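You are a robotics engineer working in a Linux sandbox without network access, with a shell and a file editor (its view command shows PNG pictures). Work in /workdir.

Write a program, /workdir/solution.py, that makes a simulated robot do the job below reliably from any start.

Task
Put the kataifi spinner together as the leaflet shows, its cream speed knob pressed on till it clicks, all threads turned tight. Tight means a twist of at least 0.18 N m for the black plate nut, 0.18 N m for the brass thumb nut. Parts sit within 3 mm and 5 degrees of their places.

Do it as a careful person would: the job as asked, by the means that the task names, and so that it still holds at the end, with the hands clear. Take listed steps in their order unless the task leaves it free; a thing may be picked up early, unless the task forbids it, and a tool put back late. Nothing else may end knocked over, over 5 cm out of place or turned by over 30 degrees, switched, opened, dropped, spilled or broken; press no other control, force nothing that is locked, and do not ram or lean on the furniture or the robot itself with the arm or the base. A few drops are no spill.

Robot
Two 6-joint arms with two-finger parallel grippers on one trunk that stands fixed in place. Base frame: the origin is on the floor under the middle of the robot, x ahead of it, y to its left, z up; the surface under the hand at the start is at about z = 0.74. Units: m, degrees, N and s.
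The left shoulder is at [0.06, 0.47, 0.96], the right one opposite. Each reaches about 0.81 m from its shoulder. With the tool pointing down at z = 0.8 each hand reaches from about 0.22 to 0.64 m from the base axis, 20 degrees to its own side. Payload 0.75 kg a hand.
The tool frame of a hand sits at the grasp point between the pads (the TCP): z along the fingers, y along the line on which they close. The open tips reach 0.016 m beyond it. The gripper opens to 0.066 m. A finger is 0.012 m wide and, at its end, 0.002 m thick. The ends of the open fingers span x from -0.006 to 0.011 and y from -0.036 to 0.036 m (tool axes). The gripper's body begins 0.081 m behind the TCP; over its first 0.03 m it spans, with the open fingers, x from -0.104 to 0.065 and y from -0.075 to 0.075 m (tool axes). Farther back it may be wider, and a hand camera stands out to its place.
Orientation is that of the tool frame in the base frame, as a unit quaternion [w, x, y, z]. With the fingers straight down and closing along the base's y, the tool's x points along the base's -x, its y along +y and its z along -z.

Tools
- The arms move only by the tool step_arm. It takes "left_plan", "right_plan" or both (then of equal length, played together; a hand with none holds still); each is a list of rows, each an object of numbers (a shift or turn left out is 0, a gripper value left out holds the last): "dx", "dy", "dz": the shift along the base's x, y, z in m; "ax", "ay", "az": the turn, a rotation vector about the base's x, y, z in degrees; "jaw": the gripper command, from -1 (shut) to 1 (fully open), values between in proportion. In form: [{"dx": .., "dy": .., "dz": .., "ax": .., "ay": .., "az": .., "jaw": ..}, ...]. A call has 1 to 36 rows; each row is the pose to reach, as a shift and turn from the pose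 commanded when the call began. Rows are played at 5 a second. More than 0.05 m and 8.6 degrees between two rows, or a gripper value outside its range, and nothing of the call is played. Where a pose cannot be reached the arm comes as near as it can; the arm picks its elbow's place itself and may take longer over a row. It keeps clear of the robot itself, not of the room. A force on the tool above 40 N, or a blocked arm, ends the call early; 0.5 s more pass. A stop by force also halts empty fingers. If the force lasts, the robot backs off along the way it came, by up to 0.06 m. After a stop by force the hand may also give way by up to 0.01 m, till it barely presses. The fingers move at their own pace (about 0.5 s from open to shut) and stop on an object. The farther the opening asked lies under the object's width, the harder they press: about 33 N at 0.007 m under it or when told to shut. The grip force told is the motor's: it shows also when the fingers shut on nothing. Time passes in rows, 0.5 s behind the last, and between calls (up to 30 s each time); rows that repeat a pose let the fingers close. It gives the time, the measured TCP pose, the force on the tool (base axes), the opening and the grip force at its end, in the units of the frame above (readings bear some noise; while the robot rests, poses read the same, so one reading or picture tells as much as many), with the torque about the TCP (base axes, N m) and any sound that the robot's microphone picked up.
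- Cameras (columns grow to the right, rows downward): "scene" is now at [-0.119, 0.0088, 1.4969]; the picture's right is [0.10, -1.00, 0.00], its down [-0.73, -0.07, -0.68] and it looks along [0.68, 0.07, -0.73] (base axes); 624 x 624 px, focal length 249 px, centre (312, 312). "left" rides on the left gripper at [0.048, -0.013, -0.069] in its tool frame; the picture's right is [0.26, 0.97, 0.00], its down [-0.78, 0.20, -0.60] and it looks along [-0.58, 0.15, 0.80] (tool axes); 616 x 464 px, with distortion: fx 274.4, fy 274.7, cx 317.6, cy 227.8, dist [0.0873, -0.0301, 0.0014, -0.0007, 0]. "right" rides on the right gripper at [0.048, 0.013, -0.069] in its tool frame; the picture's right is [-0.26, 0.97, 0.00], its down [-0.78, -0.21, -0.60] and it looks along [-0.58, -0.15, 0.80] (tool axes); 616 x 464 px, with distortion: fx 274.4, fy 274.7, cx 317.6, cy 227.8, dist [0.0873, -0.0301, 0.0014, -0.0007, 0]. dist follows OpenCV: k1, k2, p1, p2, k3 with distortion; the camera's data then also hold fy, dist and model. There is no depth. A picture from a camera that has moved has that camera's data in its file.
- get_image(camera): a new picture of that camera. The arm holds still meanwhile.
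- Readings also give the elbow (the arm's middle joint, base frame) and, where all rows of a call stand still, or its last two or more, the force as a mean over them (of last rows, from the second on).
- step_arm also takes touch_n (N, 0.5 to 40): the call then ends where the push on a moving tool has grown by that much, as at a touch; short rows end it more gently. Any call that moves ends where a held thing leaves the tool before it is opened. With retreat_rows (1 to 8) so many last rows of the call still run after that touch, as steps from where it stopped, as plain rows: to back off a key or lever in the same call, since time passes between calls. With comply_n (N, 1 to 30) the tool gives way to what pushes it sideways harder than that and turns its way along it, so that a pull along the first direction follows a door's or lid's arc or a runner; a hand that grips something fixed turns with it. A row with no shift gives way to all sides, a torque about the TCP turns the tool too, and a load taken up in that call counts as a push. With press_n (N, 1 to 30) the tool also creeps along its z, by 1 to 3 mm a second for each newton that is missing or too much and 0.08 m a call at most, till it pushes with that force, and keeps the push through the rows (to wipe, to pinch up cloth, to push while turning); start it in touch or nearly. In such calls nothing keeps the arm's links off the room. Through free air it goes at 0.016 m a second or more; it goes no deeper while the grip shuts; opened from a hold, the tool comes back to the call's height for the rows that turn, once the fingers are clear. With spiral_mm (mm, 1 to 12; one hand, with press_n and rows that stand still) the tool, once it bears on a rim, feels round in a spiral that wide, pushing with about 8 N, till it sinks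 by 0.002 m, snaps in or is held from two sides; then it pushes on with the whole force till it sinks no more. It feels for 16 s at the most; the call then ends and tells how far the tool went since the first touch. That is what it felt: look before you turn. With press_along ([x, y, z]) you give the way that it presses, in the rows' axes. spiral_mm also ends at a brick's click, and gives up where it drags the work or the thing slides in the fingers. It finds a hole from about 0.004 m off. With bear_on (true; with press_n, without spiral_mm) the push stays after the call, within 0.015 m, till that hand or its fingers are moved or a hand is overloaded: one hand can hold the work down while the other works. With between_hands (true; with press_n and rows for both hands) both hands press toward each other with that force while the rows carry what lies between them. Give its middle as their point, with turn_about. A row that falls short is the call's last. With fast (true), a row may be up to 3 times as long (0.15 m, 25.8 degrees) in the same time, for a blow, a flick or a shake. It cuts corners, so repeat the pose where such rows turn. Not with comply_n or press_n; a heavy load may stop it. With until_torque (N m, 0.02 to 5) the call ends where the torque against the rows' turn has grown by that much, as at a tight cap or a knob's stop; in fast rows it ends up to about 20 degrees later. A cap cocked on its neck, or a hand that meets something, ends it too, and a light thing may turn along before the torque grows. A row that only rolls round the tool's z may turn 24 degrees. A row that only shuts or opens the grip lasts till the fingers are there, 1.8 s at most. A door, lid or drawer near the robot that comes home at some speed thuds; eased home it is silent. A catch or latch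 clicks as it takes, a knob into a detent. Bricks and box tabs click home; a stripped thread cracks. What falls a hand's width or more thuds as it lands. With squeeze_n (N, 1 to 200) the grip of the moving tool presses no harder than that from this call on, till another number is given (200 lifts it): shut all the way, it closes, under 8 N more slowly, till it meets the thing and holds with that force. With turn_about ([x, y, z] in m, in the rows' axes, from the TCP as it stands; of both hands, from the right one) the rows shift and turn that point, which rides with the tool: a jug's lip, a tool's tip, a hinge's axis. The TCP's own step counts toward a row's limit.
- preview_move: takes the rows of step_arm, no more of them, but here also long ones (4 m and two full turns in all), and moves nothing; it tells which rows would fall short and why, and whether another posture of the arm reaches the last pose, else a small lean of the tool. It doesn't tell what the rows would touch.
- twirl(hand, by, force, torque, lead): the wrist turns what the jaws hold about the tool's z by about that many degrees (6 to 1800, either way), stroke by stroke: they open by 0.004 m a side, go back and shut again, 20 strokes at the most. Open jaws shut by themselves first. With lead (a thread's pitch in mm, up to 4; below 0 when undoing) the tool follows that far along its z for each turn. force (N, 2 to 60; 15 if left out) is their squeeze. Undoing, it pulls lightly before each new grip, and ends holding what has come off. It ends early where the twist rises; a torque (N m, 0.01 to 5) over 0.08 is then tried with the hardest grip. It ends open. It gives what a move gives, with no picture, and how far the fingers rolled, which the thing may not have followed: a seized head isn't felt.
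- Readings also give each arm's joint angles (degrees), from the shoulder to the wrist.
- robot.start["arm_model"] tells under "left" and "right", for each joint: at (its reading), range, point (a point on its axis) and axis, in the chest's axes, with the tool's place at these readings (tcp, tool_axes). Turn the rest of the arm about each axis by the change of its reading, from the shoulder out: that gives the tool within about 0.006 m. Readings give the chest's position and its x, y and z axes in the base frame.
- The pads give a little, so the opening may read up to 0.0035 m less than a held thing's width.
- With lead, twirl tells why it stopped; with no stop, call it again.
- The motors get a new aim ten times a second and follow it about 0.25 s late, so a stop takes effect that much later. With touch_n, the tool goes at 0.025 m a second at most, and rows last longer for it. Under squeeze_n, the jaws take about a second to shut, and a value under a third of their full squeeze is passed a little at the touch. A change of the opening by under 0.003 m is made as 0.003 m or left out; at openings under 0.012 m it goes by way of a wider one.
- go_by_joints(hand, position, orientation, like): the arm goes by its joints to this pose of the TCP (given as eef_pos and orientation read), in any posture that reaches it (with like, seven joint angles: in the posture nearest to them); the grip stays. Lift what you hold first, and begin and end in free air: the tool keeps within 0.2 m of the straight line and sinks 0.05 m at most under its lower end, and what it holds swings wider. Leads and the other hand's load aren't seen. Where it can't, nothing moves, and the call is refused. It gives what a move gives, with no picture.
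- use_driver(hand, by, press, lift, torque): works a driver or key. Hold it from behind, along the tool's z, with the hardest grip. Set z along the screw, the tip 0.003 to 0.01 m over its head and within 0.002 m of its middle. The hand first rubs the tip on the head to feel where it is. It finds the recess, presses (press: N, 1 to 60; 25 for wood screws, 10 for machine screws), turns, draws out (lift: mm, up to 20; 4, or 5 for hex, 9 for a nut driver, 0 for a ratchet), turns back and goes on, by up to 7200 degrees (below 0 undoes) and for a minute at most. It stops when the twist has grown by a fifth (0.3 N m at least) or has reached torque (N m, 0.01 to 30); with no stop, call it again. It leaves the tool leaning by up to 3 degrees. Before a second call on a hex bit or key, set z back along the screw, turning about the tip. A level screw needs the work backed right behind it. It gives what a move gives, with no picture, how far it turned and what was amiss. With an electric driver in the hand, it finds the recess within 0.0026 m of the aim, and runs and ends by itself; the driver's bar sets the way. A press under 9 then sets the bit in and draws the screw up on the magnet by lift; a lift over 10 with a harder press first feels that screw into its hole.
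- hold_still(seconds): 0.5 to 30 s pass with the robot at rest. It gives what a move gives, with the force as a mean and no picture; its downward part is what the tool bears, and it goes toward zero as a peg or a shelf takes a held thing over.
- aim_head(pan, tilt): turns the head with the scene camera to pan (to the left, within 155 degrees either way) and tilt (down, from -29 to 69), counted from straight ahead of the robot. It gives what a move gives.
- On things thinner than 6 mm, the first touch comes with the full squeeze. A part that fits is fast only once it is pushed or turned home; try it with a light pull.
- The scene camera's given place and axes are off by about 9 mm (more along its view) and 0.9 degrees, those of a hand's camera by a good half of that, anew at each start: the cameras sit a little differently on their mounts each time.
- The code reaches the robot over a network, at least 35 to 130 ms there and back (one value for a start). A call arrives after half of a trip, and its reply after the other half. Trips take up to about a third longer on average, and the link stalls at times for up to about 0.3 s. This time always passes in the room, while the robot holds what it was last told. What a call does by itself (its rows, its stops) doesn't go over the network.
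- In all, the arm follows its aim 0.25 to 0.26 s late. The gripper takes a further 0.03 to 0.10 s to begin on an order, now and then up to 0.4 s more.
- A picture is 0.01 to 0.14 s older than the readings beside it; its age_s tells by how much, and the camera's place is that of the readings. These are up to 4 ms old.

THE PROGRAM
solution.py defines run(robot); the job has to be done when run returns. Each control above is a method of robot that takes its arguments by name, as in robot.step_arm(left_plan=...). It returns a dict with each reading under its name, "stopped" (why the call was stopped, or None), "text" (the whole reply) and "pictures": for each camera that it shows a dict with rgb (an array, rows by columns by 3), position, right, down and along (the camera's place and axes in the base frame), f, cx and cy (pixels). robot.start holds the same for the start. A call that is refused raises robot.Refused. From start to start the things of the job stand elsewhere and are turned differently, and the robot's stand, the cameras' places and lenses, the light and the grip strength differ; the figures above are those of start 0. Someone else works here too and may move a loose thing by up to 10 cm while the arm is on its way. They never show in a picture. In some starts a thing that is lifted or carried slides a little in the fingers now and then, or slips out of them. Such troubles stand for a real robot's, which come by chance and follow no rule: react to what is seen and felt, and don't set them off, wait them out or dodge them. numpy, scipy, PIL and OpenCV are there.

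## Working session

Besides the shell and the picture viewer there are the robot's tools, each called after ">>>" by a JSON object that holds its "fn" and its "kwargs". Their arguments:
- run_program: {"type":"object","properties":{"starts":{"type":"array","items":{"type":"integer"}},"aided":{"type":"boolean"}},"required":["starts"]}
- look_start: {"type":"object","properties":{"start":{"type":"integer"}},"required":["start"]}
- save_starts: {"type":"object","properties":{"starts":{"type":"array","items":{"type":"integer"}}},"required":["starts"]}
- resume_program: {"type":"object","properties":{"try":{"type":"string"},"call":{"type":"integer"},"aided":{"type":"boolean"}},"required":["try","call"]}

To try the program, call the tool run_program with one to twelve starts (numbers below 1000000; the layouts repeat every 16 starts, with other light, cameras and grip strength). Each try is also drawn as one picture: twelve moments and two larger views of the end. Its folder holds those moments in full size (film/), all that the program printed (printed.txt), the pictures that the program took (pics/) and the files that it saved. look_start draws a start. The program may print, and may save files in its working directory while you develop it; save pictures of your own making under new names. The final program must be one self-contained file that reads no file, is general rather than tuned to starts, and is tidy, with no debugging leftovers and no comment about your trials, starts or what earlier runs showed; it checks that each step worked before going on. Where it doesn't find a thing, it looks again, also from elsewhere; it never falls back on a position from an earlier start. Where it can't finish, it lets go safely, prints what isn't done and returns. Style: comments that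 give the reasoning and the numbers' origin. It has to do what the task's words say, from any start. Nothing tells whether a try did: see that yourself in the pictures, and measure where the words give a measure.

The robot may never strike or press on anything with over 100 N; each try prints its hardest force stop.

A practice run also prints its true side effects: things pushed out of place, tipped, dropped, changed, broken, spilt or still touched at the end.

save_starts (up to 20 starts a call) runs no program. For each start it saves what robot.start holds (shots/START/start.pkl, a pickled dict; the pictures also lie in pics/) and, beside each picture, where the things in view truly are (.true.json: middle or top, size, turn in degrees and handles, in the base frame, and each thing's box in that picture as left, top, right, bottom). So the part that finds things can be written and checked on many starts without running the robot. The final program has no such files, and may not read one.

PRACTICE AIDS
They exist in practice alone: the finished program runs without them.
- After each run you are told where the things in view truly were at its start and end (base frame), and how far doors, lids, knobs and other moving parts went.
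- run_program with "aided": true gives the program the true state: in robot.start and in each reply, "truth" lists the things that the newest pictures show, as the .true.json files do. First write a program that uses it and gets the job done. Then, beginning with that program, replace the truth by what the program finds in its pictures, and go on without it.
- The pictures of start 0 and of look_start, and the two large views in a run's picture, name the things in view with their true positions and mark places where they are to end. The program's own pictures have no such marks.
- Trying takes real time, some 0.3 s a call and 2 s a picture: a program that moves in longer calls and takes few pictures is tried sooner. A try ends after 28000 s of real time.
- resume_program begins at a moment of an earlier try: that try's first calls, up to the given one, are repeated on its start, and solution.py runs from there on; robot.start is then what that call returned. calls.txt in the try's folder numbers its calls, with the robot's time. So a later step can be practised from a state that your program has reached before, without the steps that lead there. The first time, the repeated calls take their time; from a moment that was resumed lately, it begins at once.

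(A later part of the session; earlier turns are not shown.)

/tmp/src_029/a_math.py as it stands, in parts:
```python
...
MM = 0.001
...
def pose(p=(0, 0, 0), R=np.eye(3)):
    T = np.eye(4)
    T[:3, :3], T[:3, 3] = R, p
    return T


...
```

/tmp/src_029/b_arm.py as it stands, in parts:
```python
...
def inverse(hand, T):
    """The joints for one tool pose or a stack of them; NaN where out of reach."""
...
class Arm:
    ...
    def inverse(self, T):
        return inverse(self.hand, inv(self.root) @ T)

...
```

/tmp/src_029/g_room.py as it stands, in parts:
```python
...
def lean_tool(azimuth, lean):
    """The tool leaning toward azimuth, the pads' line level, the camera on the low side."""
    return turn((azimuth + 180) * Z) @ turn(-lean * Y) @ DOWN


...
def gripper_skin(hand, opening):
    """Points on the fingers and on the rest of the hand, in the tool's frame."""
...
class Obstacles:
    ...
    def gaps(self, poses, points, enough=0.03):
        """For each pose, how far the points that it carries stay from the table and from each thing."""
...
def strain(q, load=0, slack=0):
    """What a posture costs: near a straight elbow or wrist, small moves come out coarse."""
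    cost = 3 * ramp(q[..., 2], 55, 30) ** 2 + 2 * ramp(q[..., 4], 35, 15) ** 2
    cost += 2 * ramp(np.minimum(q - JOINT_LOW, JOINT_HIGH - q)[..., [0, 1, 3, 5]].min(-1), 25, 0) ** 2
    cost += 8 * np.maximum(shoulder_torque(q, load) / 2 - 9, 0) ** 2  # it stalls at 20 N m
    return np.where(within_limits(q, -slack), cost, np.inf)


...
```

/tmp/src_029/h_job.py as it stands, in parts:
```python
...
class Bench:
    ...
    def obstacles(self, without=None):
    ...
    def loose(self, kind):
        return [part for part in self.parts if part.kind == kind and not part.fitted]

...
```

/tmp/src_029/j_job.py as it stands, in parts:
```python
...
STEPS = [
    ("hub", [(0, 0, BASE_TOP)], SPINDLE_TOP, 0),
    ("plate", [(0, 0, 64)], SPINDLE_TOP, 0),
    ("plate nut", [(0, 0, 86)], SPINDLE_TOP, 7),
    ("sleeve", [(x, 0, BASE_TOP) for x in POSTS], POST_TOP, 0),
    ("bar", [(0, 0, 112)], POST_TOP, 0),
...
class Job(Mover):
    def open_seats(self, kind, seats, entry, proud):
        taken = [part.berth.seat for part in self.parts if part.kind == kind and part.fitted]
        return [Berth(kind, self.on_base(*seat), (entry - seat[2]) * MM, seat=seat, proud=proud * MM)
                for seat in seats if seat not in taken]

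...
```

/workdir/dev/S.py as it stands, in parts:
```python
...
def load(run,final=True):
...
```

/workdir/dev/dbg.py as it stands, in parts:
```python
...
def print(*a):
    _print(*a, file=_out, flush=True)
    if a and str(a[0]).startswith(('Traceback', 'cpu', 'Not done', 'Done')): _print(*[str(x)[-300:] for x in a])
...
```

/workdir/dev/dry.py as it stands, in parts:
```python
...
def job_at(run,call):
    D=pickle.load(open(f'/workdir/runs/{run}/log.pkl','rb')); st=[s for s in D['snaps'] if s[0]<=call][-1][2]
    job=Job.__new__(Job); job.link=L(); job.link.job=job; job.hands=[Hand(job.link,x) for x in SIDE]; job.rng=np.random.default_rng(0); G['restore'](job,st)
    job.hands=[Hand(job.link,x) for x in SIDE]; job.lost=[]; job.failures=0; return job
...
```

```bash
cd /workdir; cat src/j_job.py; cat dev/t25.py
```

```text
# ----------------------------------------------------------------------------
# The job
# ----------------------------------------------------------------------------

# The leaflet's steps: the kind of part, its seats in the base's frame, the height at which
# it first meets what it goes on or into, and how far it then stands proud of its seat (mm).
STEPS = [
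    ("hub", [(0, 0, BASE_TOP)], SPINDLE_TOP, 0),
    ("plate", [(0, 0, 64)], SPINDLE_TOP, 0),
    ("plate nut", [(0, 0, 86)], SPINDLE_TOP, 7),
    ("sleeve", [(x, 0, BASE_TOP) for x in POSTS], POST_TOP, 0),
    ("bar", [(0, 0, 112)], POST_TOP, 0),
    ("nozzle", [(x, 0, 122 - NOZZLE_NECK) for x in NOZZLE_HOLES], 122, 0),
    ("hopper", [(0, 0, 122)], POST_TOP, 0),
    ("thumb nut", [(x, 0, 136) for x in POSTS], POST_TOP, 7),
    ("lid", [(0, 0, 172)], 178, 0),
    ("knob", [(*SHAFT, 53)], SHAFT_TOP, 2),
]
PATIENCE = 10  # the failures within one step after which the job is given up
MISHAPS = (Trouble, ValueError)  # the latter from a fit that has nothing to go by
PITCH = 1.25 * MM  # M8
# N m: the 0.18 asked, and room for the joints' friction in the reading. The pads of a weak
# grip slip at about 0.25, so the last strokes, which only confirm the twist, ask for less.
TIGHT, SNUG = 0.3, 0.21
TURN_PLAY = 9  # mm by which the jaws open between strokes
EXTRA_MOVE = 5  # what a second move costs, in the units of strain
Move = collections.namedtuple("Move", "cost hand part targets", defaults=(None,) * 3)


def distance(a, b):
    """The gap between two parts, up to 0.2 m."""
    return min(Obstacles([(p.shape, p.pose)]).clearance(q.pose, q.shape.skin, 0.2, False)[0] for p, q in ((a, b), (b, a)))


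class Job(Mover):
    def open_seats(self, kind, seats, entry, proud):
        taken = [part.berth.seat for part in self.parts if part.kind == kind and part.fitted]
        return [Berth(kind, self.on_base(*seat), (entry - seat[2]) * MM, seat=seat, proud=proud * MM)
                for seat in seats if seat not in taken]

    def bridges(self):
        """Poses in which the plate lies across the gap between the base and the rack."""
        piers = [part for part in self.parts if part.kind in ("base", "rack") or (part.kind == "nozzle" and part.pose[2, 2] > 0.7)]
        points = np.concatenate([apply(part.pose, part.shape.skin) for part in piers])
        for offset in [(x, y) for x in (-0.135, -0.15) for y in (-0.06, -0.03, 0, 0.03, 0.06)]:
            centre = self.base.pose[:2, 3] + offset
            N, d = hull(points[norm(points[:, :2] - centre) < 0.1])
            N, d = N[N[:, 2] > 0.1], d[N[:, 2] > 0.1]
            # It rests on the face of their hull that lies under its middle, if that is so for 12 mm around.
            heights = (d - (centre + 0.012 * circle(8)[:, :2]) @ N[:, :2].T) / N[:, 2]
            k = heights.mean(0).argmin()
            if angle(N[k], Z) < 9 and (heights[:, k] - heights.min(1)).max() < 0.5 * MM:
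                T = pose([*centre, heights[:, k].mean()], turn(np.degrees(np.cross(Z, N[k]))))
                yield from (T @ spin(yaw * Z) for yaw in (0, 30, 60))

    def handy_spots(self, part, step):
        """Poses on the bare table, at turns step apart, near five places that the hands reach well."""
        yaws, places = range(0, 360, step), ((0.4, 0.27), (0.33, 0.1), (0.33, 0), (0.33, -0.1), (0.4, -0.27))
        for margin in (0.045, 0.03, 0.015):
            spots = self.clear_spots(part, yaws, margin)
            if len(spots):
                return np.concatenate([spots[np.argsort(norm(spots[:, :2, 3] - place))[:len(yaws)]] for place in places])
        return spots

    def uprights(self, part):
        """Berths that bring a fallen part upright. A long one is only rolled until it topples that way."""
        if part.kind not in LONG:
            return [Berth(part.kind, T, how="fallen") for T in self.handy_spots(part, 360)]
        tilt = angle(part.pose[:3, 2], Z)
        # It is let go a little above the table, which leaves room for the finger under it.
        rests = [raised(rolled(part.kind, max(tilt - by, 0)), 5 * MM) for by in ((65, 55) if tilt < 160 else (55, 45))]
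        return [Berth(part.kind, T @ rest, how="fallen") for T in self.handy_spots(part, 15) for rest in rests]

    def stands(self, part):
        """Places where a part can be set down to be taken anew, by the other hand if need be."""
        kind, racks = part.kind, [rack.pose for rack in self.loose("rack")]
        if kind == "plate":
            berths = [Berth(kind, T) for T in self.bridges()]
        elif kind == "nozzle":
            berths = [Berth(kind, T) for T in self.handy_spots(part, 45)]
        elif part.fallen and kind != "rack":
            rest = rolled(kind, angle(part.pose[:3, 2], Z)) if kind in LONG else RESTS[kind][1][2]
            berths = [Berth(kind, T @ rest, how="fallen") for T in self.handy_spots(part, 45)]
        else:
            xs = (-50, -25, 0, 25, 50) if HOLDS[kind][2] == 180 else (-72, -36, 0, 36, 72)
            ys = (0, -8, 8) if HOLDS[kind][2] == 180 else (0,)
            places = [rack @ pose(np.array([x, y, RACK_TOP]) * MM) for rack in racks for x in xs for y in ys]
            deck = 70 if any(other.kind == "plate" and other.fitted for other in self.parts) else BASE_TOP
            if not any(other.kind == "bar" and other.fitted for other in self.parts):
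                places += [self.on_base(x, y, deck) for x in (-45, 0, 45) for y in (-65, 65)]
            berths = [Berth(kind, T) for T in places]
        others = self.obstacles(without=part)
        return [berth for berth in berths if others.clearance(raised(berth.pose, 6 * MM), part.shape.skin, table=False)[0] > 4 * MM]

    def direct(self, parts, targets, limit=np.inf):
        """The cheapest single move of one of the parts to one of the targets."""
        best = Move(limit)
        for part in parts if targets else ():
            for hand in self.hands:
                cost = self.plan(hand, part, self.resting(part), targets, best.cost).cost
                if cost < best.cost:
                    best = Move(cost, hand, part, targets)
        return best

    def relay(self, parts, seats, limit):
        """The cheapest move to a stand, counting the move from there to a seat."""
        best = Move(limit)
        for part in parts if limit > EXTRA_MOVE else ():
            for stand in self.stands(part):
                rest = EXTRA_MOVE + min(self.plan(hand, part, stand, seats, best.cost - EXTRA_MOVE).cost for hand in self.hands)
                move = self.direct([part], [stand], best.cost - rest) if rest < best.cost else Move(np.inf)
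                if move.part:
                    best = move._replace(cost=move.cost + rest)
        return best

    def put_aside(self, other, parts):
        """A move that takes a part well away from the given ones: onto the table, or else onto the rack."""
        if any(part.middle[2] > other.top[2] - 0.012 and distance(part, other) < 3 * MM for part in self.parts[1:] if part is not other):
            return Move(np.inf)  # something lies on it
        wanted = Obstacles([(part.shape, pose(k * self.off_the_wall(part)) @ part.pose) for part in parts for k in (0, 1)])
        least = max(NEAR, wanted.clearance(other.pose, other.shape.skin, 0.2, False)[0] + 0.025)
        yaws = np.r_[-90:91:30, -8, 8] + yaw_of(other.pose)
        if other.kind == "rack":
            yaws = np.r_[-60:61:30, -8, 8] + yaw_of(other.pose if self.rack_home is None else self.rack_home)
        for margin in (0.06, 0.04, 0.025, 0.01, None):
            if margin:
                spots = self.clear_spots(other, yaws, margin)
                berths = [Berth(other.kind, T) for T in spots[self.rng.permutation(len(spots))[:150]]]
            else:
                berths = [stand for stand in self.stands(other) if other.kind != "rack" and stand.pose[2, 3] < TABLE + 0.04]
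            berths = [berth for berth in berths if wanted.clearance(berth.pose, other.shape.skin, 0.2, False)[0] > least]
            move = self.direct([other], berths, 12)
            if move.part:
                break
        return move

    def make_room(self, parts, seats, limit):
        """The cheapest move that takes a loose neighbour out of the way of one of the parts."""
        best, others = Move(limit), [other for other in self.parts[1:] if not other.fitted and limit > EXTRA_MOVE]
        for other in sorted(others, key=lambda other: min([1] + [distance(part, other) for part in parts if part is not other])):
            near = [part for part in parts if part is not other and distance(part, other) < NEAR * min(1 + self.failures / 2, 3)]
            if near:
                index = self.parts.index(other)
                self.parts.remove(other)
                then = self.direct(near, seats, best.cost - EXTRA_MOVE)
                then = min(then, self.relay(near, seats, then.cost), key=lambda move: move.cost)
                self.parts.insert(index, other)
                # If no one neighbour is to blame, the nearest is taken away, for several may be.
                if then.part or best.cost == np.inf:
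                    move = self.put_aside(other, near)
                    if move.part:
                        best = move._replace(cost=min(then.cost, 100) + EXTRA_MOVE)
        return best

    def by_the_shank(self, parts, seats, limit):
        """If there is no other move, one that takes a nozzle by its shank to a clear spot."""
        for part in parts if limit == np.inf and parts[0].kind == "nozzle" else ():
            if any(distance(part, other) < NEAR for other in self.parts if other is not part):
                move = self.direct([part], [Berth(part.kind, stand.pose, how="shank") for stand in self.stands(part)])
                if move.part:
                    return move
        return Move(limit)

    def choose(self, parts, seats):
        """The best next move toward getting one of the parts onto one of the seats."""
        best = Move(np.inf)
        for way in (self.direct, self.relay, self.make_room, self.by_the_shank):
            move = way(parts, seats, best.cost)
            best = move if move.part else best
        dbg("choose", parts[0].kind, round(best.cost, 1), best.part and (best.hand.name, best.part.kind, "direct" if best.targets is seats else "aside"))
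        return best

    def bring(self, parts, seats):
        """Makes that move; if there is none, it pushes one of the parts to where it has more room."""
        usable = [part for part in parts if not part.fallen]
        parts, seats = (usable, seats) if usable else (parts[:1], self.uprights(parts[0]))
        move = self.choose(parts, seats) if seats else Move(np.inf)
        if move.part:
            self.pick(move.hand, move.part, move.targets)
            self.put(move.hand, move.targets)
            return
        # What was set down, or hangs in the rack, has room enough.
        lying = [part for part in parts if part.berth is None and part.kind != "rack" and not self.resting(part).entry]
        if lying:
            self.shove(max(lying, key=lambda part: norm(self.off_the_wall(part)) + 0.002 * self.failures * self.rng.random()))
        raise Trouble(f"found no way to move the {parts[0].kind}")

    def widest_stroke(self, hand, nut):
        """The worth of a hand's best stroke about a nut's axis, and the tool's poses along it."""
        poses, costs, _ = (a[np.abs(np.array(LEANS) - 15) <= 35] for a in grips(nut.kind))
        tools = np.array([self.on_base(*nut.berth.seat) @ spin(-a * Z) for a in range(0, 360, 10)])[:, None] @ poses
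        q = hand.arm.inverse(tools)
        good = (strain(q) < 3) & (strain(hand.arm.inverse(raised(tools, 0.025))) < np.inf)
        fingers, body = gripper_skin(hand.name, (HOLDS[nut.kind][0] + TURN_PLAY) * MM)
        around = self.obstacles(without=nut)
        if good.any():
            clear = raised(tools[good], 2 * MM)
            good[good] = (around.clearance(clear, body, 0.01) > 6 * MM) & (around.clearance(clear, fingers, 0.005) > 1.5 * MM)
        links = good & np.roll(good, -1, 0) & (np.abs(np.roll(q, -1, 0) - q).max(-1) < 22)
        best = (-np.inf, None)
        for k, cost in enumerate(costs):
            for first in np.flatnonzero(links[:, k] & ~np.roll(links[:, k], 1)):
                n = min(np.roll(links[:, k], -first).argmin(), 24)
                best = max(best, (n - 3 * cost, np.roll(tools[:, k], -first, 0)[:n + 1]), key=lambda pair: pair[0])
        return best

    def tighten(self, nut):
        """Turns a nut down, stroke by stroke, until two strokes running end at the twist asked."""
        (_, tools), hand = max(((self.widest_stroke(hand, nut), hand) for hand in self.hands), key=lambda x: x[0][0])
        if tools is None or len(tools) < 4:
            raise Trouble(f"cannot get round the {nut.kind}")
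        arm, wide = hand.arm, (HOLDS[nut.kind][0] + TURN_PLAY) * MM
        dbg("tighten", nut.kind, hand.name, len(tools) * 10 - 10, "lean", round(angle(tools[0][:3, 2], -Z)))
        height = (nut.pose - self.on_base(*nut.berth.seat))[2, 3]
        arm.set_opening(wide)
        self.travel(hand, arm.inverse(raised(tools[0], height + 0.022)))
        arm.descend(raised(tools[0], height + 1 * MM), 2 * MM)
        # The thread may take a turn to catch.
        turned, stops, due = 0, 0, 360 * (max(height, 0) / PITCH + 1)
        while stops < 2 and turned < due + 800:
            path = arm.inverse(raised(tools, max(height - PITCH * turned / 360, 0) + 1 * MM))
            if turned or stops:
                back = arm.inverse(raised(tools[done::-1], max(height - PITCH * turned / 360, 0) + 4 * MM))
                arm.follow(back[1::2] if done > 2 else back, 2.4)
                for _ in range(3):
                    arm.step(path[0], learn=False)
                    if norm((arm.tool - tools[0])[:2, 3]) < 2 * MM:
                        break
            start = arm.tool
            arm.set_opening(0)
            if not gripping(arm, HOLDS[nut.kind][0]):
                raise Trouble(f"the {nut.kind} did not come between the fingers")
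            # A light push helps the thread to catch within the first turn and a half.
            push = dict(press_n=3, press_along=[0, 0, -1]) if turned < 540 and height > 3 * MM else {}
            if stops or turned > due:
                stopped = arm.follow(path[1:7], 0.5, until_torque=SNUG)
            else:
                stopped = arm.follow(path[1:], until_torque=TIGHT, **push)
            arm.command = None if push else arm.command
            done = norm(path - arm.joints).argmin()
            dbg("      stroke", turned, done, mmdeg(change(inv(tools[0]) @ start))[:3], arm.opening, arm.reading("torque")[2], bool(stopped))
            arm.set_opening(wide)
            if stopped and "torque" not in stopped:
                raise Trouble(stopped)
            turned, stops = turned + 10 * done, (1 + stops * (done <= 3)) * bool(stopped)
        arm.slide(raised(arm.tool, 0.025))
        if not self.is_down(hand, nut, HOME) or stops < 2:
            raise Trouble(f"the {nut.kind} is not yet down and tight")

    def press_home(self, knob):
        """Presses on the knob's top with the tips of the shut fingers, ever harder until it clicks."""
        tips, body = gripper_skin("left", 0)
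        tools = np.array([pose(R=lean_tool(azimuth, lean)) for lean in range(-40, 41, 5) for azimuth in range(0, 360, 15)])
        # The tips touch with their middle, or, if they lean, with their lower edge.
        touch = np.array([[2.8 - 4.9 * np.sign(tool[2, 0].round(3)), 0, 16] for tool in tools]) * MM
        tools[:, :3, 3] = knob.top - np.einsum("kij,kj->ki", tools[:, :3, :3], touch)
        room = self.obstacles(without=knob).clearance(tools, np.r_[tips, body], 0.015)
        costs = np.where(room > 6 * MM, 3 * ramp(room, 0.015, 0.006) + 10 * (1 + tools[:, 2, 2]), np.inf)
        costs = np.array([costs + strain(hand.arm.inverse(np.array([raised(tools, 0.03), tools]))).max(0) for hand in self.hands])
        if costs.min() == np.inf:
            raise Trouble("cannot get at the knob")
        hand, tool = self.hands[costs.argmin() // len(tools)], tools[costs.argmin() % len(tools)]
        arm = hand.arm
        dbg("press_home", hand.name, round(costs.min(), 1), "lean", round(angle(tool[:3, 2], -Z)), arm.inverse(tool).round())
        arm.set_opening(0)
        self.travel(hand, arm.inverse(raised(tool, 0.03)))
        lead = np.zeros(3)
        for force in (17, 21, 25, 30):  # push fits take 6 to 30 N
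            arm.descend(pose(lead + 3 * MM * Z) @ tool, 1.5 * MM)
            arm.press(3)
            dbg("      touch", mmdeg(change(inv(tool) @ arm.tool)), arm.reading("force"))
            arm.press(force, 0.012, firm=True)
            dbg("      press", force, mmdeg(change(inv(tool) @ arm.tool)), arm.reading("force"))
            # Pushed off its middle, the knob jams; so the next push allows for how the tips have crept.
            lead = np.clip(lead - apply(arm.tool, 0.016 * Z) + apply(tool, 0.016 * Z), -5 * MM, 5 * MM) * [1, 1, 0]
            arm.slide(raised(tool, 0.016))
            if self.clicked():
                break
        if not self.is_down(hand, knob, HOME) or not self.clicked():
            raise Trouble("the knob has not clicked home")

    def clicked(self):
        return "snap" in self.link.heard or "click" in self.link.heard

    def finish(self, part):
        """Sees that a part which was put on its seat is home, and makes it fast if it has to be."""
        hand = self.nearest_hand(part)
        if not self.is_down(hand, part, part.berth.proud + HOME):
            seat, part.berth = part.berth, Berth(part.kind, part.berth.pose, part.berth.entry)
            self.pick(hand, part, [seat])
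            self.put(hand, [seat])
            raise Trouble(f"the {part.kind} had not gone home")
        if part.kind.endswith("nut"):
            self.tighten(part)
        if part.kind == "knob":
            self.press_home(part)
        part.fast = True

    def strays(self):
        """The rack, if it was moved out of the way and is not yet well within the 5 cm and 30 degrees allowed."""
        offs = [(rack, inv(self.rack_home) @ rack.pose) for rack in self.loose("rack") if self.rack_home is not None]
        return [rack for rack, off in offs if norm(off[:3, 3]) > 0.025 or 10 < angle(off[:3, 0], X) < 170]

    def put_back(self):
        """Takes the rack back, unless that has to wait till a part in its way is used; tells whether it did."""
        for rack in self.strays() if self.failures < PATIENCE - 3 else ():
            # Its ends look alike, but it is never turned as far as a right angle.
            home = self.rack_home @ spin(180 * Z * (self.rack_home[:3, 0] @ rack.pose[:3, 0] < 0))
            homes = np.array([pose([x, y, 0]) @ home for x in (0, -0.008, 0.008) for y in (0, -0.01, 0.01)])
            gaps = self.obstacles(without=rack).clearance(raised(homes, 5 * MM), rack.shape.skin, 0.008, False)
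            if gaps.max() > 4 * MM:
                self.bring([rack], [Berth(rack.kind, homes[gaps.argmax()])])
                self.inspect(self.nearest_hand(rack), rack)
                return True
        return False

    def find_seated(self, seats):
        """Looks whether a missing part has slipped out of the fingers onto one of its seats."""
        for berth in seats:
            part = Part(berth.kind, berth.pose)
            if self.missing(part.kind) > 0:
                part.berth = berth
                self.parts.append(part)
                with contextlib.suppress(Trouble):
                    self.is_down(self.nearest_hand(part), part, berth.entry)
        self.lost = []

    def advance(self, kind, *seating):
        """Makes the next move of a step; tells whether there was one to make."""
        unfinished = [part for part in self.parts if part.kind == kind and part.fitted and not part.fast]
        seats = self.open_seats(kind, *seating)
        if self.lost:
            self.search()
        elif seats and not self.loose(kind) and not unfinished:
            self.find_seated(seats)
            self.search(everywhere=True)
            if self.missing(kind) == len(seats):
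                self.failures += 3
                raise Trouble(f"cannot find the {kind}")
        elif unfinished:
            self.finish(unfinished[0])
        elif seats:
            self.bring(self.loose(kind), seats)
        else:
            return self.put_back()
        return True

    def do_step(self, step):
        self.failures, self.link.heard, upset = 0, [], False
        for _ in range(40 + 6 * len(step[1])):
            try:
                if upset:
                    self.recover()
                    upset = False
                if not self.advance(*step):
                    return
                dbg(snap="after " + step[0])
            except MISHAPS as trouble:
                self.failures, upset = self.failures + 1, True
                dbg("TROUBLE", trouble, "" if isinstance(trouble, Trouble) else _tb.format_exc(), snap="trouble")
                if self.failures > PATIENCE:
                    raise
        raise Trouble(f"getting nowhere with the {step[0]}")

    def stand_down(self):
        """Ends with both hands empty and away from the work, and the rack in its place."""
        for self.failures in range(6):
            with contextlib.suppress(*MISHAPS):
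                self.recover()
                if self.failures < 3:
                    self.search()
                    self.put_back()
                for hand in self.hands:
                    self.go(hand, hand.parked)
                return


def run(robot):
    job, steps = Job(robot), list(STEPS)
    try:
        if not job.surveyed:
            job.survey()
            job.search(everywhere=True)
        while steps:
            job.do_step(steps[0])
            steps.pop(0)
        print("Done: the spinner is put together.")
    except MISHAPS as trouble:
        print(f"Not done: {', '.join(step[0] for step in steps)} ({trouble}).")
    if job.surveyed:
        job.stand_down()
        if job.strays():
            print("Not done: the rack is not back in its place.")
import sys; A=sys.argv[1:]; sys.argv=sys.argv[:1]
from dry import *
for a in A:
    r,c=a.split(':'); job=job_at(r,int(c)); D=pickle.load(open(f'/workdir/runs/{r}/log.pkl','rb'))
    for h in job.hands: h.arm.root=D['arms'][h.name][1]; h.arm.offsets=D['arms'][h.name][0]*0
    knob=job.loose('knob')[0]; seats=job.open_seats(*STEPS[-1]); poses,costs,widths=grips('knob')
    print(a,'leaflet',job.leaflet[:3,3].round(3),round(yaw_of(job.leaflet)),'seat',seats[0].pose[:3,3].round(3),'rise',seats[0].rise)
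    h=job.hands[0]; R=Reach(h,seats,poses,widths,job.obstacles(without=knob),PLACE_PLAYS); I=np.argwhere(np.isfinite(R.cost)); print(len(I),'reachable')
    out=[]
    for i,k in I:
        c0=R.cost[i,k]; tools=seats[0].moves@R.tools[i,k]; f,b=gripper_skin(h.name,(31.4+5)*MM)
        gb=R.obstacles.gaps(tools,b).min(0); gf=R.obstacles.gaps(tools,f).min(0)[1:]; names=['table','robot','leaflet']+[p.kind for p in job.parts if p is not knob]
        out.append((min(gb.min()-.004,gf.min()-.001),LEANS[k],round(c0,1),names[gb.argmin()],round(gb.min()*1e3,1),names[1+gf.argmin()],round(gf.min()*1e3,1),h.arm.inverse(R.tools[i,k]).round()))
    for o in sorted(out,key=lambda o:-o[0])[:5]: print(o[1:])
    for rise in (.029,.024,.020):
        s=Berth('knob',seats[0].pose,seats[0].entry,rise,seats[0].seat); R=Reach(h,[s],poses,widths,job.obstacles(without=knob),PLACE_PLAYS); out=[]
        for i,k in np.argwhere(np.isfinite(R.cost)):
            R.check(i,k)
            if np.isfinite(R.cost[i,k]): out.append((round(R.cost[i,k],1),LEANS[k],round(R.obstacles.clearance(s.moves@R.tools[i,k],gripper_skin(h.name,.0364)[0],.02,False).min()*1e3,1)))
        print(rise,len(out),[tuple(map(float,o)) for o in sorted(out)[:7]])
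    for p in job.parts:
        if p.kind in('hopper','bar'): print(p.kind,mmdeg(change(inv(job.base.pose)@p.pose)))
```

```bash
cd /workdir; ls runs | tail -40; ls runs/025_start63 | head; cat src/c_shapes.py | sed -n 1,256p
```

```text
025_start53
025_start55
025_start56
025_start57
025_start58
025_start59
025_start61
025_start62
025_start63
026_start10
026_start12
026_start2
026_start3
026_start5
026_start7
027_start64
027_start65
027_start66
027_start67
027_start68
027_start69
027_start70
027_start71
027_start72
027_start73
027_start74
027_start75
028_start75
029_start76
029_start77
029_start78
029_start79
029_start80
029_start81
029_start82
029_start83
029_start84
029_start85
029_start86
029_start87
calls.txt
dbg.txt
film
film.png
log.pkl
pics
printed.txt
solution.py

# ----------------------------------------------------------------------------
# Shapes. All sizes here are in mm and were measured in the cameras' pictures.
# A part's frame has its origin under its middle, z up and x along its length.
# ----------------------------------------------------------------------------

TABLE = 0.74


def hull(points):
    """A convex solid, as the normals and offsets of its faces."""
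    faces = np.unique(ConvexHull(points).equations.round(9), axis=0)
    return faces[:, :-1], -faces[:, -1]


def placed(solids, T):
    return [(N @ T[:3, :3].T, d + N @ T[:3, :3].T @ T[:3, 3]) for N, d in solids]


def crosses(eye, points, solids, shrink=0.0):
    """Which of the sight lines from eye to the points pass through a solid."""
    hit = np.zeros(len(points), bool)
    for N, d in solids:
        a, b = N @ eye - d + shrink, points @ N.T - d + shrink
        with np.errstate(all="ignore"):
            t = a / (a - b)
        enter = np.where((a > 0) & (b < a), t, 0).max(1)
        leave = np.where((b > 0) & (b > a), t, 1).min(1)
        hit |= (enter < leave) & ~((a > 0) & (b > 0)).any(1)
    return hit


class Shape:
    """A thing's edges, to be found in pictures, and the convex solids that it fills.

    An edge point has a tangent, the normals of the two faces that meet there, the
    radius by which it is rounded, and the colour of what lies inside it.
    """

    def __init__(self, colour=""):
        self.colour = colour
        self.edges, self.colours = np.zeros((0, 13)), np.zeros(0, str)
        self.solids, self.skin = [], np.zeros((0, 3))

    def edge(self, points, tangent, a, b, radius=0, colour=None):
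        one = np.ones((len(points), 1))
        rows = np.c_[points * MM, one * tangent, one * a, one * b, one[:, 0] * radius * MM]
        self.edges = np.r_[self.edges, rows]
        self.colours = np.r_[self.colours, [self.colour if colour is None else colour] * len(points)]
        return self

    def line(self, p, q, a, b, radius=0, colour=None, n=None):
        p, q = np.array(p, float), np.array(q, float)
        n = n or int(np.clip(np.sqrt(norm(q - p) * 2), 2, 26))
        share = (np.arange(n) + 0.5) / n
        radius = np.interp(share, [0, 1], np.broadcast_to(radius, 2))
        return self.edge(p + share[:, None] * (q - p), unit(q - p), a, b, radius, colour)

    def block(self, low, high, radius=0):
        """The solid of a box, without edges."""
        low, high = np.array(low) * MM, np.array(high) * MM
        N = np.r_[np.eye(3), -np.eye(3)]
        if radius:
            N = np.r_[N, [unit(np.roll([a * u, b * (3 - u), 0], k))
                          for k in range(3) for a in (-1, 1) for b in (-1, 1) for u in (1, 2)]]
        half = (high - low) / 2 - radius * MM
        self.solids.append((N, N @ (low + high) / 2 + np.abs(N) @ half + radius * MM))
        axes = [np.linspace(a, b, 2 + int((b - a) / 0.016)) for a, b in zip(low, high)]
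        grid = np.stack(np.meshgrid(*axes), -1).reshape(-1, 3)
        self.skin = np.r_[self.skin, grid[((grid == low) | (grid == high)).any(1)]]
        return self

    def box(self, low, high, radius=0, foot=False):
        """A box with its edges. Those at its foot lie in shadow and are mostly left out."""
        middle, half = np.add(low, high) / 2, np.subtract(high, low) / 2 - radius
        for k in range(3):
            along = np.eye(3)[k] * max(half[k] - 1, 0.5)
            for a in (np.eye(3)[k - 1], -np.eye(3)[k - 1]):
                for b in (np.eye(3)[k - 2], -np.eye(3)[k - 2]):
                    if foot or a[2] + b[2] >= 0:
                        centre = middle + (a + b) * half
                        self.line(centre - along, centre + along, a, b, radius)
        return self.block(low, high, radius)

    def rim(self, radius, z, at=(0, 0), up=1, rounding=0, colour=None):
        u = circle(int(np.clip(6 * np.sqrt(radius), 12, 60)))
        points = u * (radius - rounding) + [*at, z - up * rounding]
        return self.edge(points, np.cross(Z, u), up * Z, u, rounding, colour)

    def flank(self, radius, z0, z1, at=(0, 0), colour=None):
        """The outline of a cylinder, or of a cone if radius is a pair."""
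        for a, b in ((X, Y), (Y, -X), (-X, -Y), (-Y, X)):
            self.line([*at, z0], [*at, z1], a, b, radius, colour)
        return self

    def drum(self, radius, z0, z1, at=(0, 0)):
        """The solid of a cylinder, without edges."""
        u = circle(16)
        self.solids.append((np.r_[u, [Z, -Z]], np.r_[u @ [*at, 0] + 0.985 * radius, z1, -z0] * MM))
        u = circle(int(np.clip(radius / 2, 6, 40)))
        for z in np.linspace(z0, z1, 2 + int((z1 - z0) / 16)):
            self.skin = np.r_[self.skin, (u * radius + [*at, z]) * MM]
        return self

    def hole(self, radius, z, at=(0, 0), up=1):
        u = circle(12)
        return self.edge(u * radius + [*at, z], np.cross(Z, u), up * Z, up * Z - 0.01 * u, 0, "hole")

    def square_hole(self, side, z, colour="hole"):
        for u in (X, Y, -X, -Y):
            middle, v = z * Z + u * side / 2, np.cross(Z, u) * side * 0.38
            self.line(middle - v, middle + v, Z, Z - 0.01 * u, 0, colour, n=6)
        return self

    @property
    def middle(self):
        return (self.skin.min(0) + self.skin.max(0)) / 2

    def outline(self, eye):
        """Seen from eye: each edge's point, tangent, outward side, whether it shows at
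        all, and whether it is a border of the thing rather than a crease in it."""
        P, T, A, B = (self.edges[:, k:k + 3] for k in (0, 3, 6, 9))
        radius, view = self.edges[:, 12:], eye - P
        facing_a, facing_b = (A * view).sum(1), (B * view).sum(1)
        across = view - T * (view * T).sum(1, keepdims=True)
        out = np.cross(T, unit(across))
        is_hole = (A * B).sum(1, keepdims=True) > 0.9
        out *= np.sign((out * np.where(is_hole, B - A, A + B)).sum(1, keepdims=True) + 1e-12)
        sine = np.minimum(radius / (norm(across)[:, None] + 1e-9), 0.99)
        points = P + radius * (out * np.sqrt(1 - sine**2) + unit(across) * sine)
        border = facing_a * facing_b < 0
        crease = (radius[:, 0] == 0) & (facing_a > 0) & (facing_b > 0)
        return points, T, out, border | crease, border


def circle(n):
    t = (np.arange(n) + 0.5) * 2 * np.pi / n
    return np.c_[np.cos(t), np.sin(t), 0 * t]


BASE_TOP, POST_TOP, SPINDLE_TOP = 50, 151, 97.6
POSTS = (-140, 140)
SHAFT, SHAFT_TOP = (125, -72), 66
NOZZLE_HOLES = (-86, -61, -36, 36, 61, 86)
RACK_HOLES, RACK_TOP = (-90, -54, -18, 18, 54, 90), 38
NOZZLE_NECK = 34.2


def base_box():
    return Shape("teal").box([-159.5, -104.65, 0], [159.5, 104.65, BASE_TOP], 6)


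def base_shape():
    s = base_box()
    for x in POSTS:
        s.flank(3.8, POST_TOP - 45, POST_TOP - 3, (x, 0), "").drum(4, BASE_TOP, POST_TOP, (x, 0))
        s.rim(3.8, POST_TOP, (x, 0), rounding=1.2, colour="")
    s.flank(3.8, 87, SPINDLE_TOP - 2, colour="").rim(3.8, SPINDLE_TOP, rounding=1.2, colour="")
    return s.block([-5, -5, BASE_TOP], [5, 5, 85.4]).drum(4, 85, SPINDLE_TOP)


def rack_shape():
    s = Shape("rack").box([-115, -24, 0], [115, 24, RACK_TOP])
    for x in RACK_HOLES:
        s.hole(4.1, RACK_TOP, (x, 0))
    return s


def round_shape(colour, radius, height, top=0, foot=0):
    """A cylinder whose upper and lower rims are rounded by top and foot."""
    s = Shape(colour).rim(radius, height, rounding=top).rim(radius, 0, up=-1, rounding=foot)
    return s.flank(radius, foot, height - top).drum(radius, 0, height)


def plate_shape():
    s = round_shape("copper", 105, 6).square_hole(10.8, 22)
    return s.rim(16.3, 22, rounding=2, colour="").flank(16.3, 8, 20, colour="").drum(16.3, 6, 22)


def sleeve_shape():
    return Shape().rim(11, 62, colour="steel").hole(4.45, 62).flank(10.9, 5, 62).drum(11, 0, 62)


def nozzle_shape():
    s = Shape("brass").rim(7.1, 48, rounding=3.5).rim(7.1, 34.2, up=-1).flank(7.1, 34.2, 44.5)
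    s.flank(3.75, 12, 33).flank((1.15, 3.75), 0, 12).rim(1.2, 0, up=-1, rounding=0.7)
    return s.drum(7, 34, 48).drum(3.7, 9, 34).drum(2, 0, 9)


def bar_shape(whole=False):
    s = Shape("steel").box([-155, -20, 0], [155, 20, 10], foot=whole)
    for x in POSTS + NOZZLE_HOLES:
        radius = 4.4 if x in POSTS else 4.0
        s.hole(radius, 10, (x, 0)).hole(radius, 0, (x, 0), up=-1)
    return s


def hopper_shape(whole=False):
    s = Shape("white").block([-155, -26, 0], [155, 26, 14])
    for k in (-1, 1):
        s.block([-100, 24 * k - 2, 14], [100, 24 * k + 2, 56]).block([98 * k - 2, -26, 14], [98 * k + 2, 26, 56])
        s.line([-99, 26 * k, 56], [99, 26 * k, 56], Z, k * Y).line([100 * k, -25, 56], [100 * k, 25, 56], Z, k * X)
        s.line([-94, 22 * k, 56], [94, 22 * k, 56], Z, -k * Y).line([96 * k, -20, 56], [96 * k, 20, 56], Z, -k * X)
        s.hole(4.4, 14, (140 * k, 0)).line([155 * k, -25, 14], [155 * k, 25, 14], Z, k * X)
        for y in (-26, 26):
            s.line([102 * k, y, 14], [154 * k, y, 14], Z, np.sign(y) * Y)
            if whole:
                s.line([k, y, 0], [154 * k, y, 0], -Z, np.sign(y) * Y)
                s.line([100 * k, y, 16], [100 * k, y, 55], k * X, np.sign(y) * Y)
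        if whole:
            s.line([155 * k, -25, 0], [155 * k, 25, 0], -Z, k * X)
    for x in NOZZLE_HOLES:
        s.hole(8.8, 14, (x, 0))
    return s


def lid_shape(whole=False):
    s = Shape("teal").box([-100, -26, 6.3], [100, 26, 10], foot=whole).block([-95, -21, 0], [95, 21, 6])
    s.colour = ""
    for k in (-1, 1):  # the handle's ends are all that tells, in the hand, how far the lid has slid lengthwise
        s.line([21 * k, -5, 10], [21 * k, 5, 10], Z, k * X, n=10)
    return s.box([-21, -7, 10], [21, 7, 28], 2)


BASE_BOX = base_box()
SHAPES = {
    "base": base_shape(),
    "rack": rack_shape(),
    "hub": round_shape("black", 22, 14).square_hole(10.8, 14, ""),
    "plate": plate_shape(),
    "plate nut": round_shape("black", 14.8, 17.7, 4.3, 2).hole(4.2, 0, up=-1),
    "sleeve": sleeve_shape(),
    "bar": bar_shape(),
    "nozzle": nozzle_shape(),
    "hopper": hopper_shape(),
    "thumb nut": round_shape("brass", 13.3, 23.2, 3.8, 2.1).hole(4.2, 0, up=-1),
    "lid": lid_shape(),
    "knob": round_shape("cream", 15.7, 20, 4.3, 2.2).hole(3.3, 0, up=-1),
}
# A long part that has fallen over shows the edges of its underside, too.
FALLEN_SHAPES = {"bar": bar_shape(True), "hopper": hopper_shape(True), "lid": lid_shape(True)}
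LONG, CAPS = tuple(FALLEN_SHAPES), ("plate nut", "thumb nut", "knob")


def finger_corners(opening, side):
    """The corners of a finger's blade and of its knuckle, in the tool's frame."""
    blade = [[x, y, 16] for x in (-2.1, 7.7) for y in (0, 2.5)]
    blade += [[x, y, -45] for x, inner in ((-24, 5.5), (20.5, 9)) for y in (inner, 29)]
    profile = ((17, 12, -33), (29, 15, -50), (35, 15, -64), (35, 15, -80), (-35, 6, -80), (-24, 6, -45))
    knuckle = [[x, y, z] for x, inner, z in profile for y in (inner, 34)]
    return [(np.array(c) * MM + opening / 2 * Y) * [1, side, 1] for c in (blade, knuckle)]


def finger_solids(opening):
    return [hull(c) for side in (-1, 1) for c in finger_corners(opening, side)]
```

```bash
cd /workdir/dev; export OMP_NUM_THREADS=1; cat build.sh; cat dry.py; cat ed.py; ./build.sh dbg.py 2>&1 | tail -2; cd /workdir; dev/build.sh dev/dbg.py; cd dev; time python t25.py 029_start79:1757 025_start63:1169
```

```text
#!/bin/bash
# usage: dev/build.sh [extra files]  -> solution.py
cd /workdir; cat src/[a-z]_*.py "$@" > solution.py
"""kinematic dry run of the whole job on the surveyed layouts: dry.py [-v] index..."""
import S as _S, traceback
from S import *
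import t3
G=vars(_S); VERB='-v' in sys.argv; OUT=[]
def dbg(*a,**k):
    if a and VERB and not str(a[0]).startswith('  '): print(*a)
    if a and a[0] in('TROUBLE',): OUT.append(f'<{str(a[1])[:60]} {a[2][-100:]}>')
    if a and a[0]=='pick': OUT.append(a[1][:2]+a[2][0].upper())
    if a and a[0]=='press_home': OUT.append(f'press:{a[1]}{a[2]}/{a[4]}')
    if a and a[0] in('shove','tighten'): OUT.append(f'{a[0]}:{a[2][0].upper()}{a[3]:g}')
G['dbg']=dbg; G['truth']=lambda p:''
class F:
    def __init__(s,guess,*a): s.pose,s.share,s.count,s.total=guess,.9,50,55
G["shows_bore"]=lambda p,v:p.fallen; F.worth=0; G["Fit"]=F; G['best_fit']=lambda g,*a:F(g[len(g)//2]); G['fit_part']=lambda part,*a,**k:F(part.pose); G['square_turn']=lambda p,v:yaw_of(p.pose)
Arm.aim_for=lambda s,q,way:q
class V: index=0
def look(s,picture=None):
    v=V(); v.tool=s.arm.tool; v.camera=v.tool@s.mount; return v
Eye.look=look
class L:
    def __init__(s): s.q={h:PARKED*(MIRROR if h=='right' else 1)*1. for h in SIDE}; s.o={h:.066 for h in SIDE}; s.g={h:0 for h in SIDE}; s.t=0; s.strokes=0; s.upd(); s.job=None
    def upd(s):
        r={}
        for h in SIDE:
            T=forward(h,s.q[h]); g=SIDE[h]; r[h+'_eef_pos']=T[:3,3]; r[h+'_orientation']=np.roll(Rotation.from_matrix(T[:3,:3]).as_quat(),1)
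            r[h+'_joint angles']=np.insert(s.q[h]*[-g,1,1,-g,1,-g],2,0); r[h+'_opening']=s.o[h]; r[h+'_grip_force']=s.g[h]; r[h+'_force']=r[h+'_torque']=[0,0,0]
        s.readings=r
    def goto(s,h,T):
        q=inverse(h,T); assert not np.isnan(q).any(),'unreachable'; s.q[h]=q
    def call(s,name,**k):
        text,stop='',None; s.t+=.8
        if name=='go_by_joints': s.goto(k['hand'],pose(k['position'],Rotation.from_quat(np.roll(k['orientation'],-1)).as_matrix()))
        for hand in s.job.hands:
            h=hand.name
            if h+'_plan' not in k: continue
            C=P=forward(h,s.q[h]); rows=k[h+'_plan']; m=3 if k.get('fast') else 1; assert 1<=len(rows)<=36
            if 'until_torque' in k:
                s.strokes+=1
                if s.strokes>3: rows,stop=rows[:1],'the torque grew'
                if s.strokes>5: s.strokes=0
            for r in rows:
                T=pose(C[:3,3]+[r.get(x,0) for x in('dx','dy','dz')],turn([r.get(x,0) for x in('ax','ay','az')])@C[:3,:3]); s.t+=.2
                assert norm((T-P)[:3,3])<=.05*m and norm(turn_vector(T[:3,:3]@P[:3,:3].T))<=8.6*m,'long row'; P=T; s.goto(h,T)
                if 'jaw' in r:
                    s.o[h]=(r['jaw']+1)/2*FULL_OPENING; s.g[h]=0
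                    if r['jaw']==-1:
                        s.g[h]=30; s.o[h]=s.width*MM-.001 if min(norm(p.middle-T[:3,3]) for p in s.job.parts[1:])<.05 and s.width else 0
            if 'press_n' in k and 'until_torque' not in k:
                if hand.held: s.goto(h,raised(T,-min(.08,(T@hand.in_hand-s.job.aim)[2,3]))); s.t+=4
                else: s.heard=['snap']
        s.upd(); return dict(s.readings,stopped=stop,text=text)
_plan=Mover.plan; _tight=Job.tighten; _ph=Job.press_home; L.width=0
def plan(s,*a):
    p=_plan(s,*a); s.link.width=p.width or s.link.width; return p
def tight(s,nut): s.link.width=HOLDS[nut.kind][0]; return _tight(s,nut)
def ph(s,k): s.link.width=0; return _ph(s,k)
Mover.plan,Job.tighten,Job.press_home=plan,tight,ph
_lower=Mover.lower
def lower(s,hand,berth,place,sp): s.aim=raised(place,berth.proud); return _lower(s,hand,berth,place,sp)
Mover.lower=lower
_shove=Mover.shove
def shove(s,part):
    _shove(s,part); part.pose=pose(s.shift-3*MM*unit(s.shift))@part.pose; s.parts.append(part); s.lost=[]
_pusher=Mover.pusher
def pusher(s,part,shift): s.shift=shift; return _pusher(s,part,shift)
Mover.pusher=pusher
Mover.shove=shove; L.last=0
Bench.rack_home=None
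Mover.search=lambda s,**k:None; G['_tb']=traceback
src=open('dbg.py').read(); exec(src[src.index('def restore'):src.index('def snap(')],G)
def job_at(run,call):
    D=pickle.load(open(f'/workdir/runs/{run}/log.pkl','rb')); st=[s for s in D['snaps'] if s[0]<=call][-1][2]
    job=Job.__new__(Job); job.link=L(); job.link.job=job; job.hands=[Hand(job.link,x) for x in SIDE]; job.rng=np.random.default_rng(0); G['restore'](job,st)
    job.hands=[Hand(job.link,x) for x in SIDE]; job.lost=[]; job.failures=0; return job
for n in [a for a in sys.argv[1:] if a!='-v' and __name__=='__main__']:
    if ':' in n: r=n; job=job_at(n.split(':')[0],int(n.split(':')[1]))
    else: r=SURVEYS[int(n)]; job=t3.offline(r); job.link=L(); job.link.job=job; job.hands=[Hand(job.link,x) for x in SIDE]; job.lost=[]
    OUT.clear(); t0=time.time()
    try:
        for step in [st for st in STEPS if job.loose(st[0]) or any(p.kind==st[0] and not p.fast for p in job.parts)]:
            have=sum(p.kind==step[0] for p in job.parts); job.do_step((step[0],step[1] if have==len(step[1]) else step[1][:have])+step[2:]); OUT.append('|')
        job.stand_down()
    except Exception: OUT.append(traceback.format_exc()[-700:])
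    print(n,r[9:],' '.join(OUT),f'sim {job.link.t:.0f} cpu {time.time()-t0:.0f}',flush=True)
def sub(p, a, b):
    p='/workdir/src/'+p.removesuffix('.py')+'.py' if '/' not in p else p
    s=open(p).read(); assert s.count(a)==1,(p,a,s.count(a)); open(p,'w').write(s.replace(a,b))
def cut(p, a, b, new):
    p='/workdir/src/'+p.removesuffix('.py')+'.py' if '/' not in p else p
    s=open(p).read(); assert s.count(a)==1,(p,a,s.count(a)); i=s.index(a); j=s.index(b,i) if b else len(s); open(p,'w').write(s[:i]+new+s[j:])
cat: dbg.py: No such file or directory
029_start79:1757 leaflet [ 0.69 -0.03  0.74] 3 seat [0.61 0.12 0.79] rise 0.029
195 reachable
(45, np.float64(2.3), 'hopper', np.float64(12.6), 'hopper', np.float64(-0.3), array([-20.,  64.,  44., -48.,  63.,  88.]))
(55, np.float64(2.1), 'bar', np.float64(24.9), 'hopper', np.float64(-1.1), array([-18.,  64.,  49., -61.,  63.,  99.]))
(50, np.float64(2.1), 'bar', np.float64(18.9), 'hopper', np.float64(-1.3), array([-19.,  64.,  47., -55.,  63.,  94.]))
(40, np.float64(2.8), 'hopper', np.float64(7.2), 'hopper', np.float64(-1.5), array([-21.,  64.,  41., -41.,  65.,  82.]))
(65, np.float64(1.2), 'bar', np.float64(21.4), 'hopper', np.float64(-2.0), array([-17.,  60.,  65., -82.,  54., 115.]))
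0.029 0 []
0.024 0 []
0.02 0 []
bar [ -0.   -0.  113.8   0.    0.  180. ]
hopper [  0.    0.  122.6   0.    0.   -0. ]
025_start63:1169 leaflet [ 0.69 -0.03  0.74] 3 seat [0.61 0.12 0.79] rise 0.029
196 reachable
(60, np.float64(2.1), 'table', np.float64(30.0), 'hopper', np.float64(1.9), array([-17.,  65.,  50., -67.,  64., 104.]))
(45, np.float64(2.3), 'hopper', np.float64(12.6), 'hopper', np.float64(-0.3), array([-20.,  63.,  44., -48.,  63.,  88.]))
(55, np.float64(2.0), 'hopper', np.float64(24.9), 'hopper', np.float64(-1.1), array([-18.,  64.,  49., -61.,  63.,  99.]))
(40, np.float64(2.8), 'hopper', np.float64(6.9), 'hopper', np.float64(-1.3), array([-21.,  64.,  41., -41.,  65.,  83.]))
(50, np.float64(2.1), 'hopper', np.float64(18.9), 'hopper', np.float64(-1.6), array([-19.,  63.,  47., -55.,  63.,  94.]))
0.029 1 [(4.7, 60.0, 1.9)]
0.024 1 [(4.7, 60.0, 1.9)]
0.02 1 [(4.7, 60.0, 1.9)]
bar [  0.   0. 114.   0.   0.   0.]
hopper [  0.    0.  122.8   0.    0.   -0. ]
real	0m3.634s
user	0m3.488s
sys	0m0.140s
```

```bash
cd /workdir/dev; export OMP_NUM_THREADS=1; cat > t26.py <<'EOF'
import sys; A=sys.argv[1:]; sys.argv=sys.argv[:1]
from dry import *
for a in A:
    r,c=a.split(':'); job=job_at(r,int(c)); D=pickle.load(open(f'/workdir/runs/{r}/log.pkl','rb'))
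    for h in job.hands: h.arm.root=D['arms'][h.name][1]; h.arm.offsets=D['arms'][h.name][0]*0
    knob=job.loose('knob')[0]; seat=job.open_seats(*STEPS[-1])[0]; O=job.obstacles(without=knob)
    names=['table','robot','leaflet']+[p.kind for p in job.parts if p is not knob]
    for h in job.hands:
      f,b=gripper_skin(h.name,(31.4+5)*MM)
      print(h.name)
      for lean in range(-80,91,10):
        row=[]
        for az in range(0,360,2):
            tool=pose(seat.pose[:3,3]+12.5*MM*Z)@pose(R=lean_tool(az,lean))@pose(np.array([-2.8,0,7-16])*MM)
            tools=seat.moves@tool; c=strain(h.arm.inverse(tools)).max()
            if not np.isfinite(c): continue
            gb=O.gaps(tools,b).min(0); gf=O.gaps(tools,f).min(0)[1:]
            if gb.min()>.002 and gf.min()>-.002: row.append(f'{az}:{c:.1f}/{gb.min()*1e3:.0f}/{gf.min()*1e3:.1f}')
        if row: print(lean,' '.join(row))
EOF
python t26.py 029_start79:1757
```

```text
left
-60 272:1.9/17/-2.0
40 90:3.1/7/-1.5 92:2.4/6/-1.8
50 90:2.3/19/-1.3 92:1.8/17/-1.3 94:1.5/14/-1.5
60 92:1.9/29/1.2 94:1.6/26/0.2 96:1.4/23/-1.7
70 96:1.9/30/1.5 98:1.7/30/-0.2 100:1.5/27/-1.9
80 102:1.9/18/-0.3 104:1.8/18/-0.3 106:1.6/18/-1.2
right
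```

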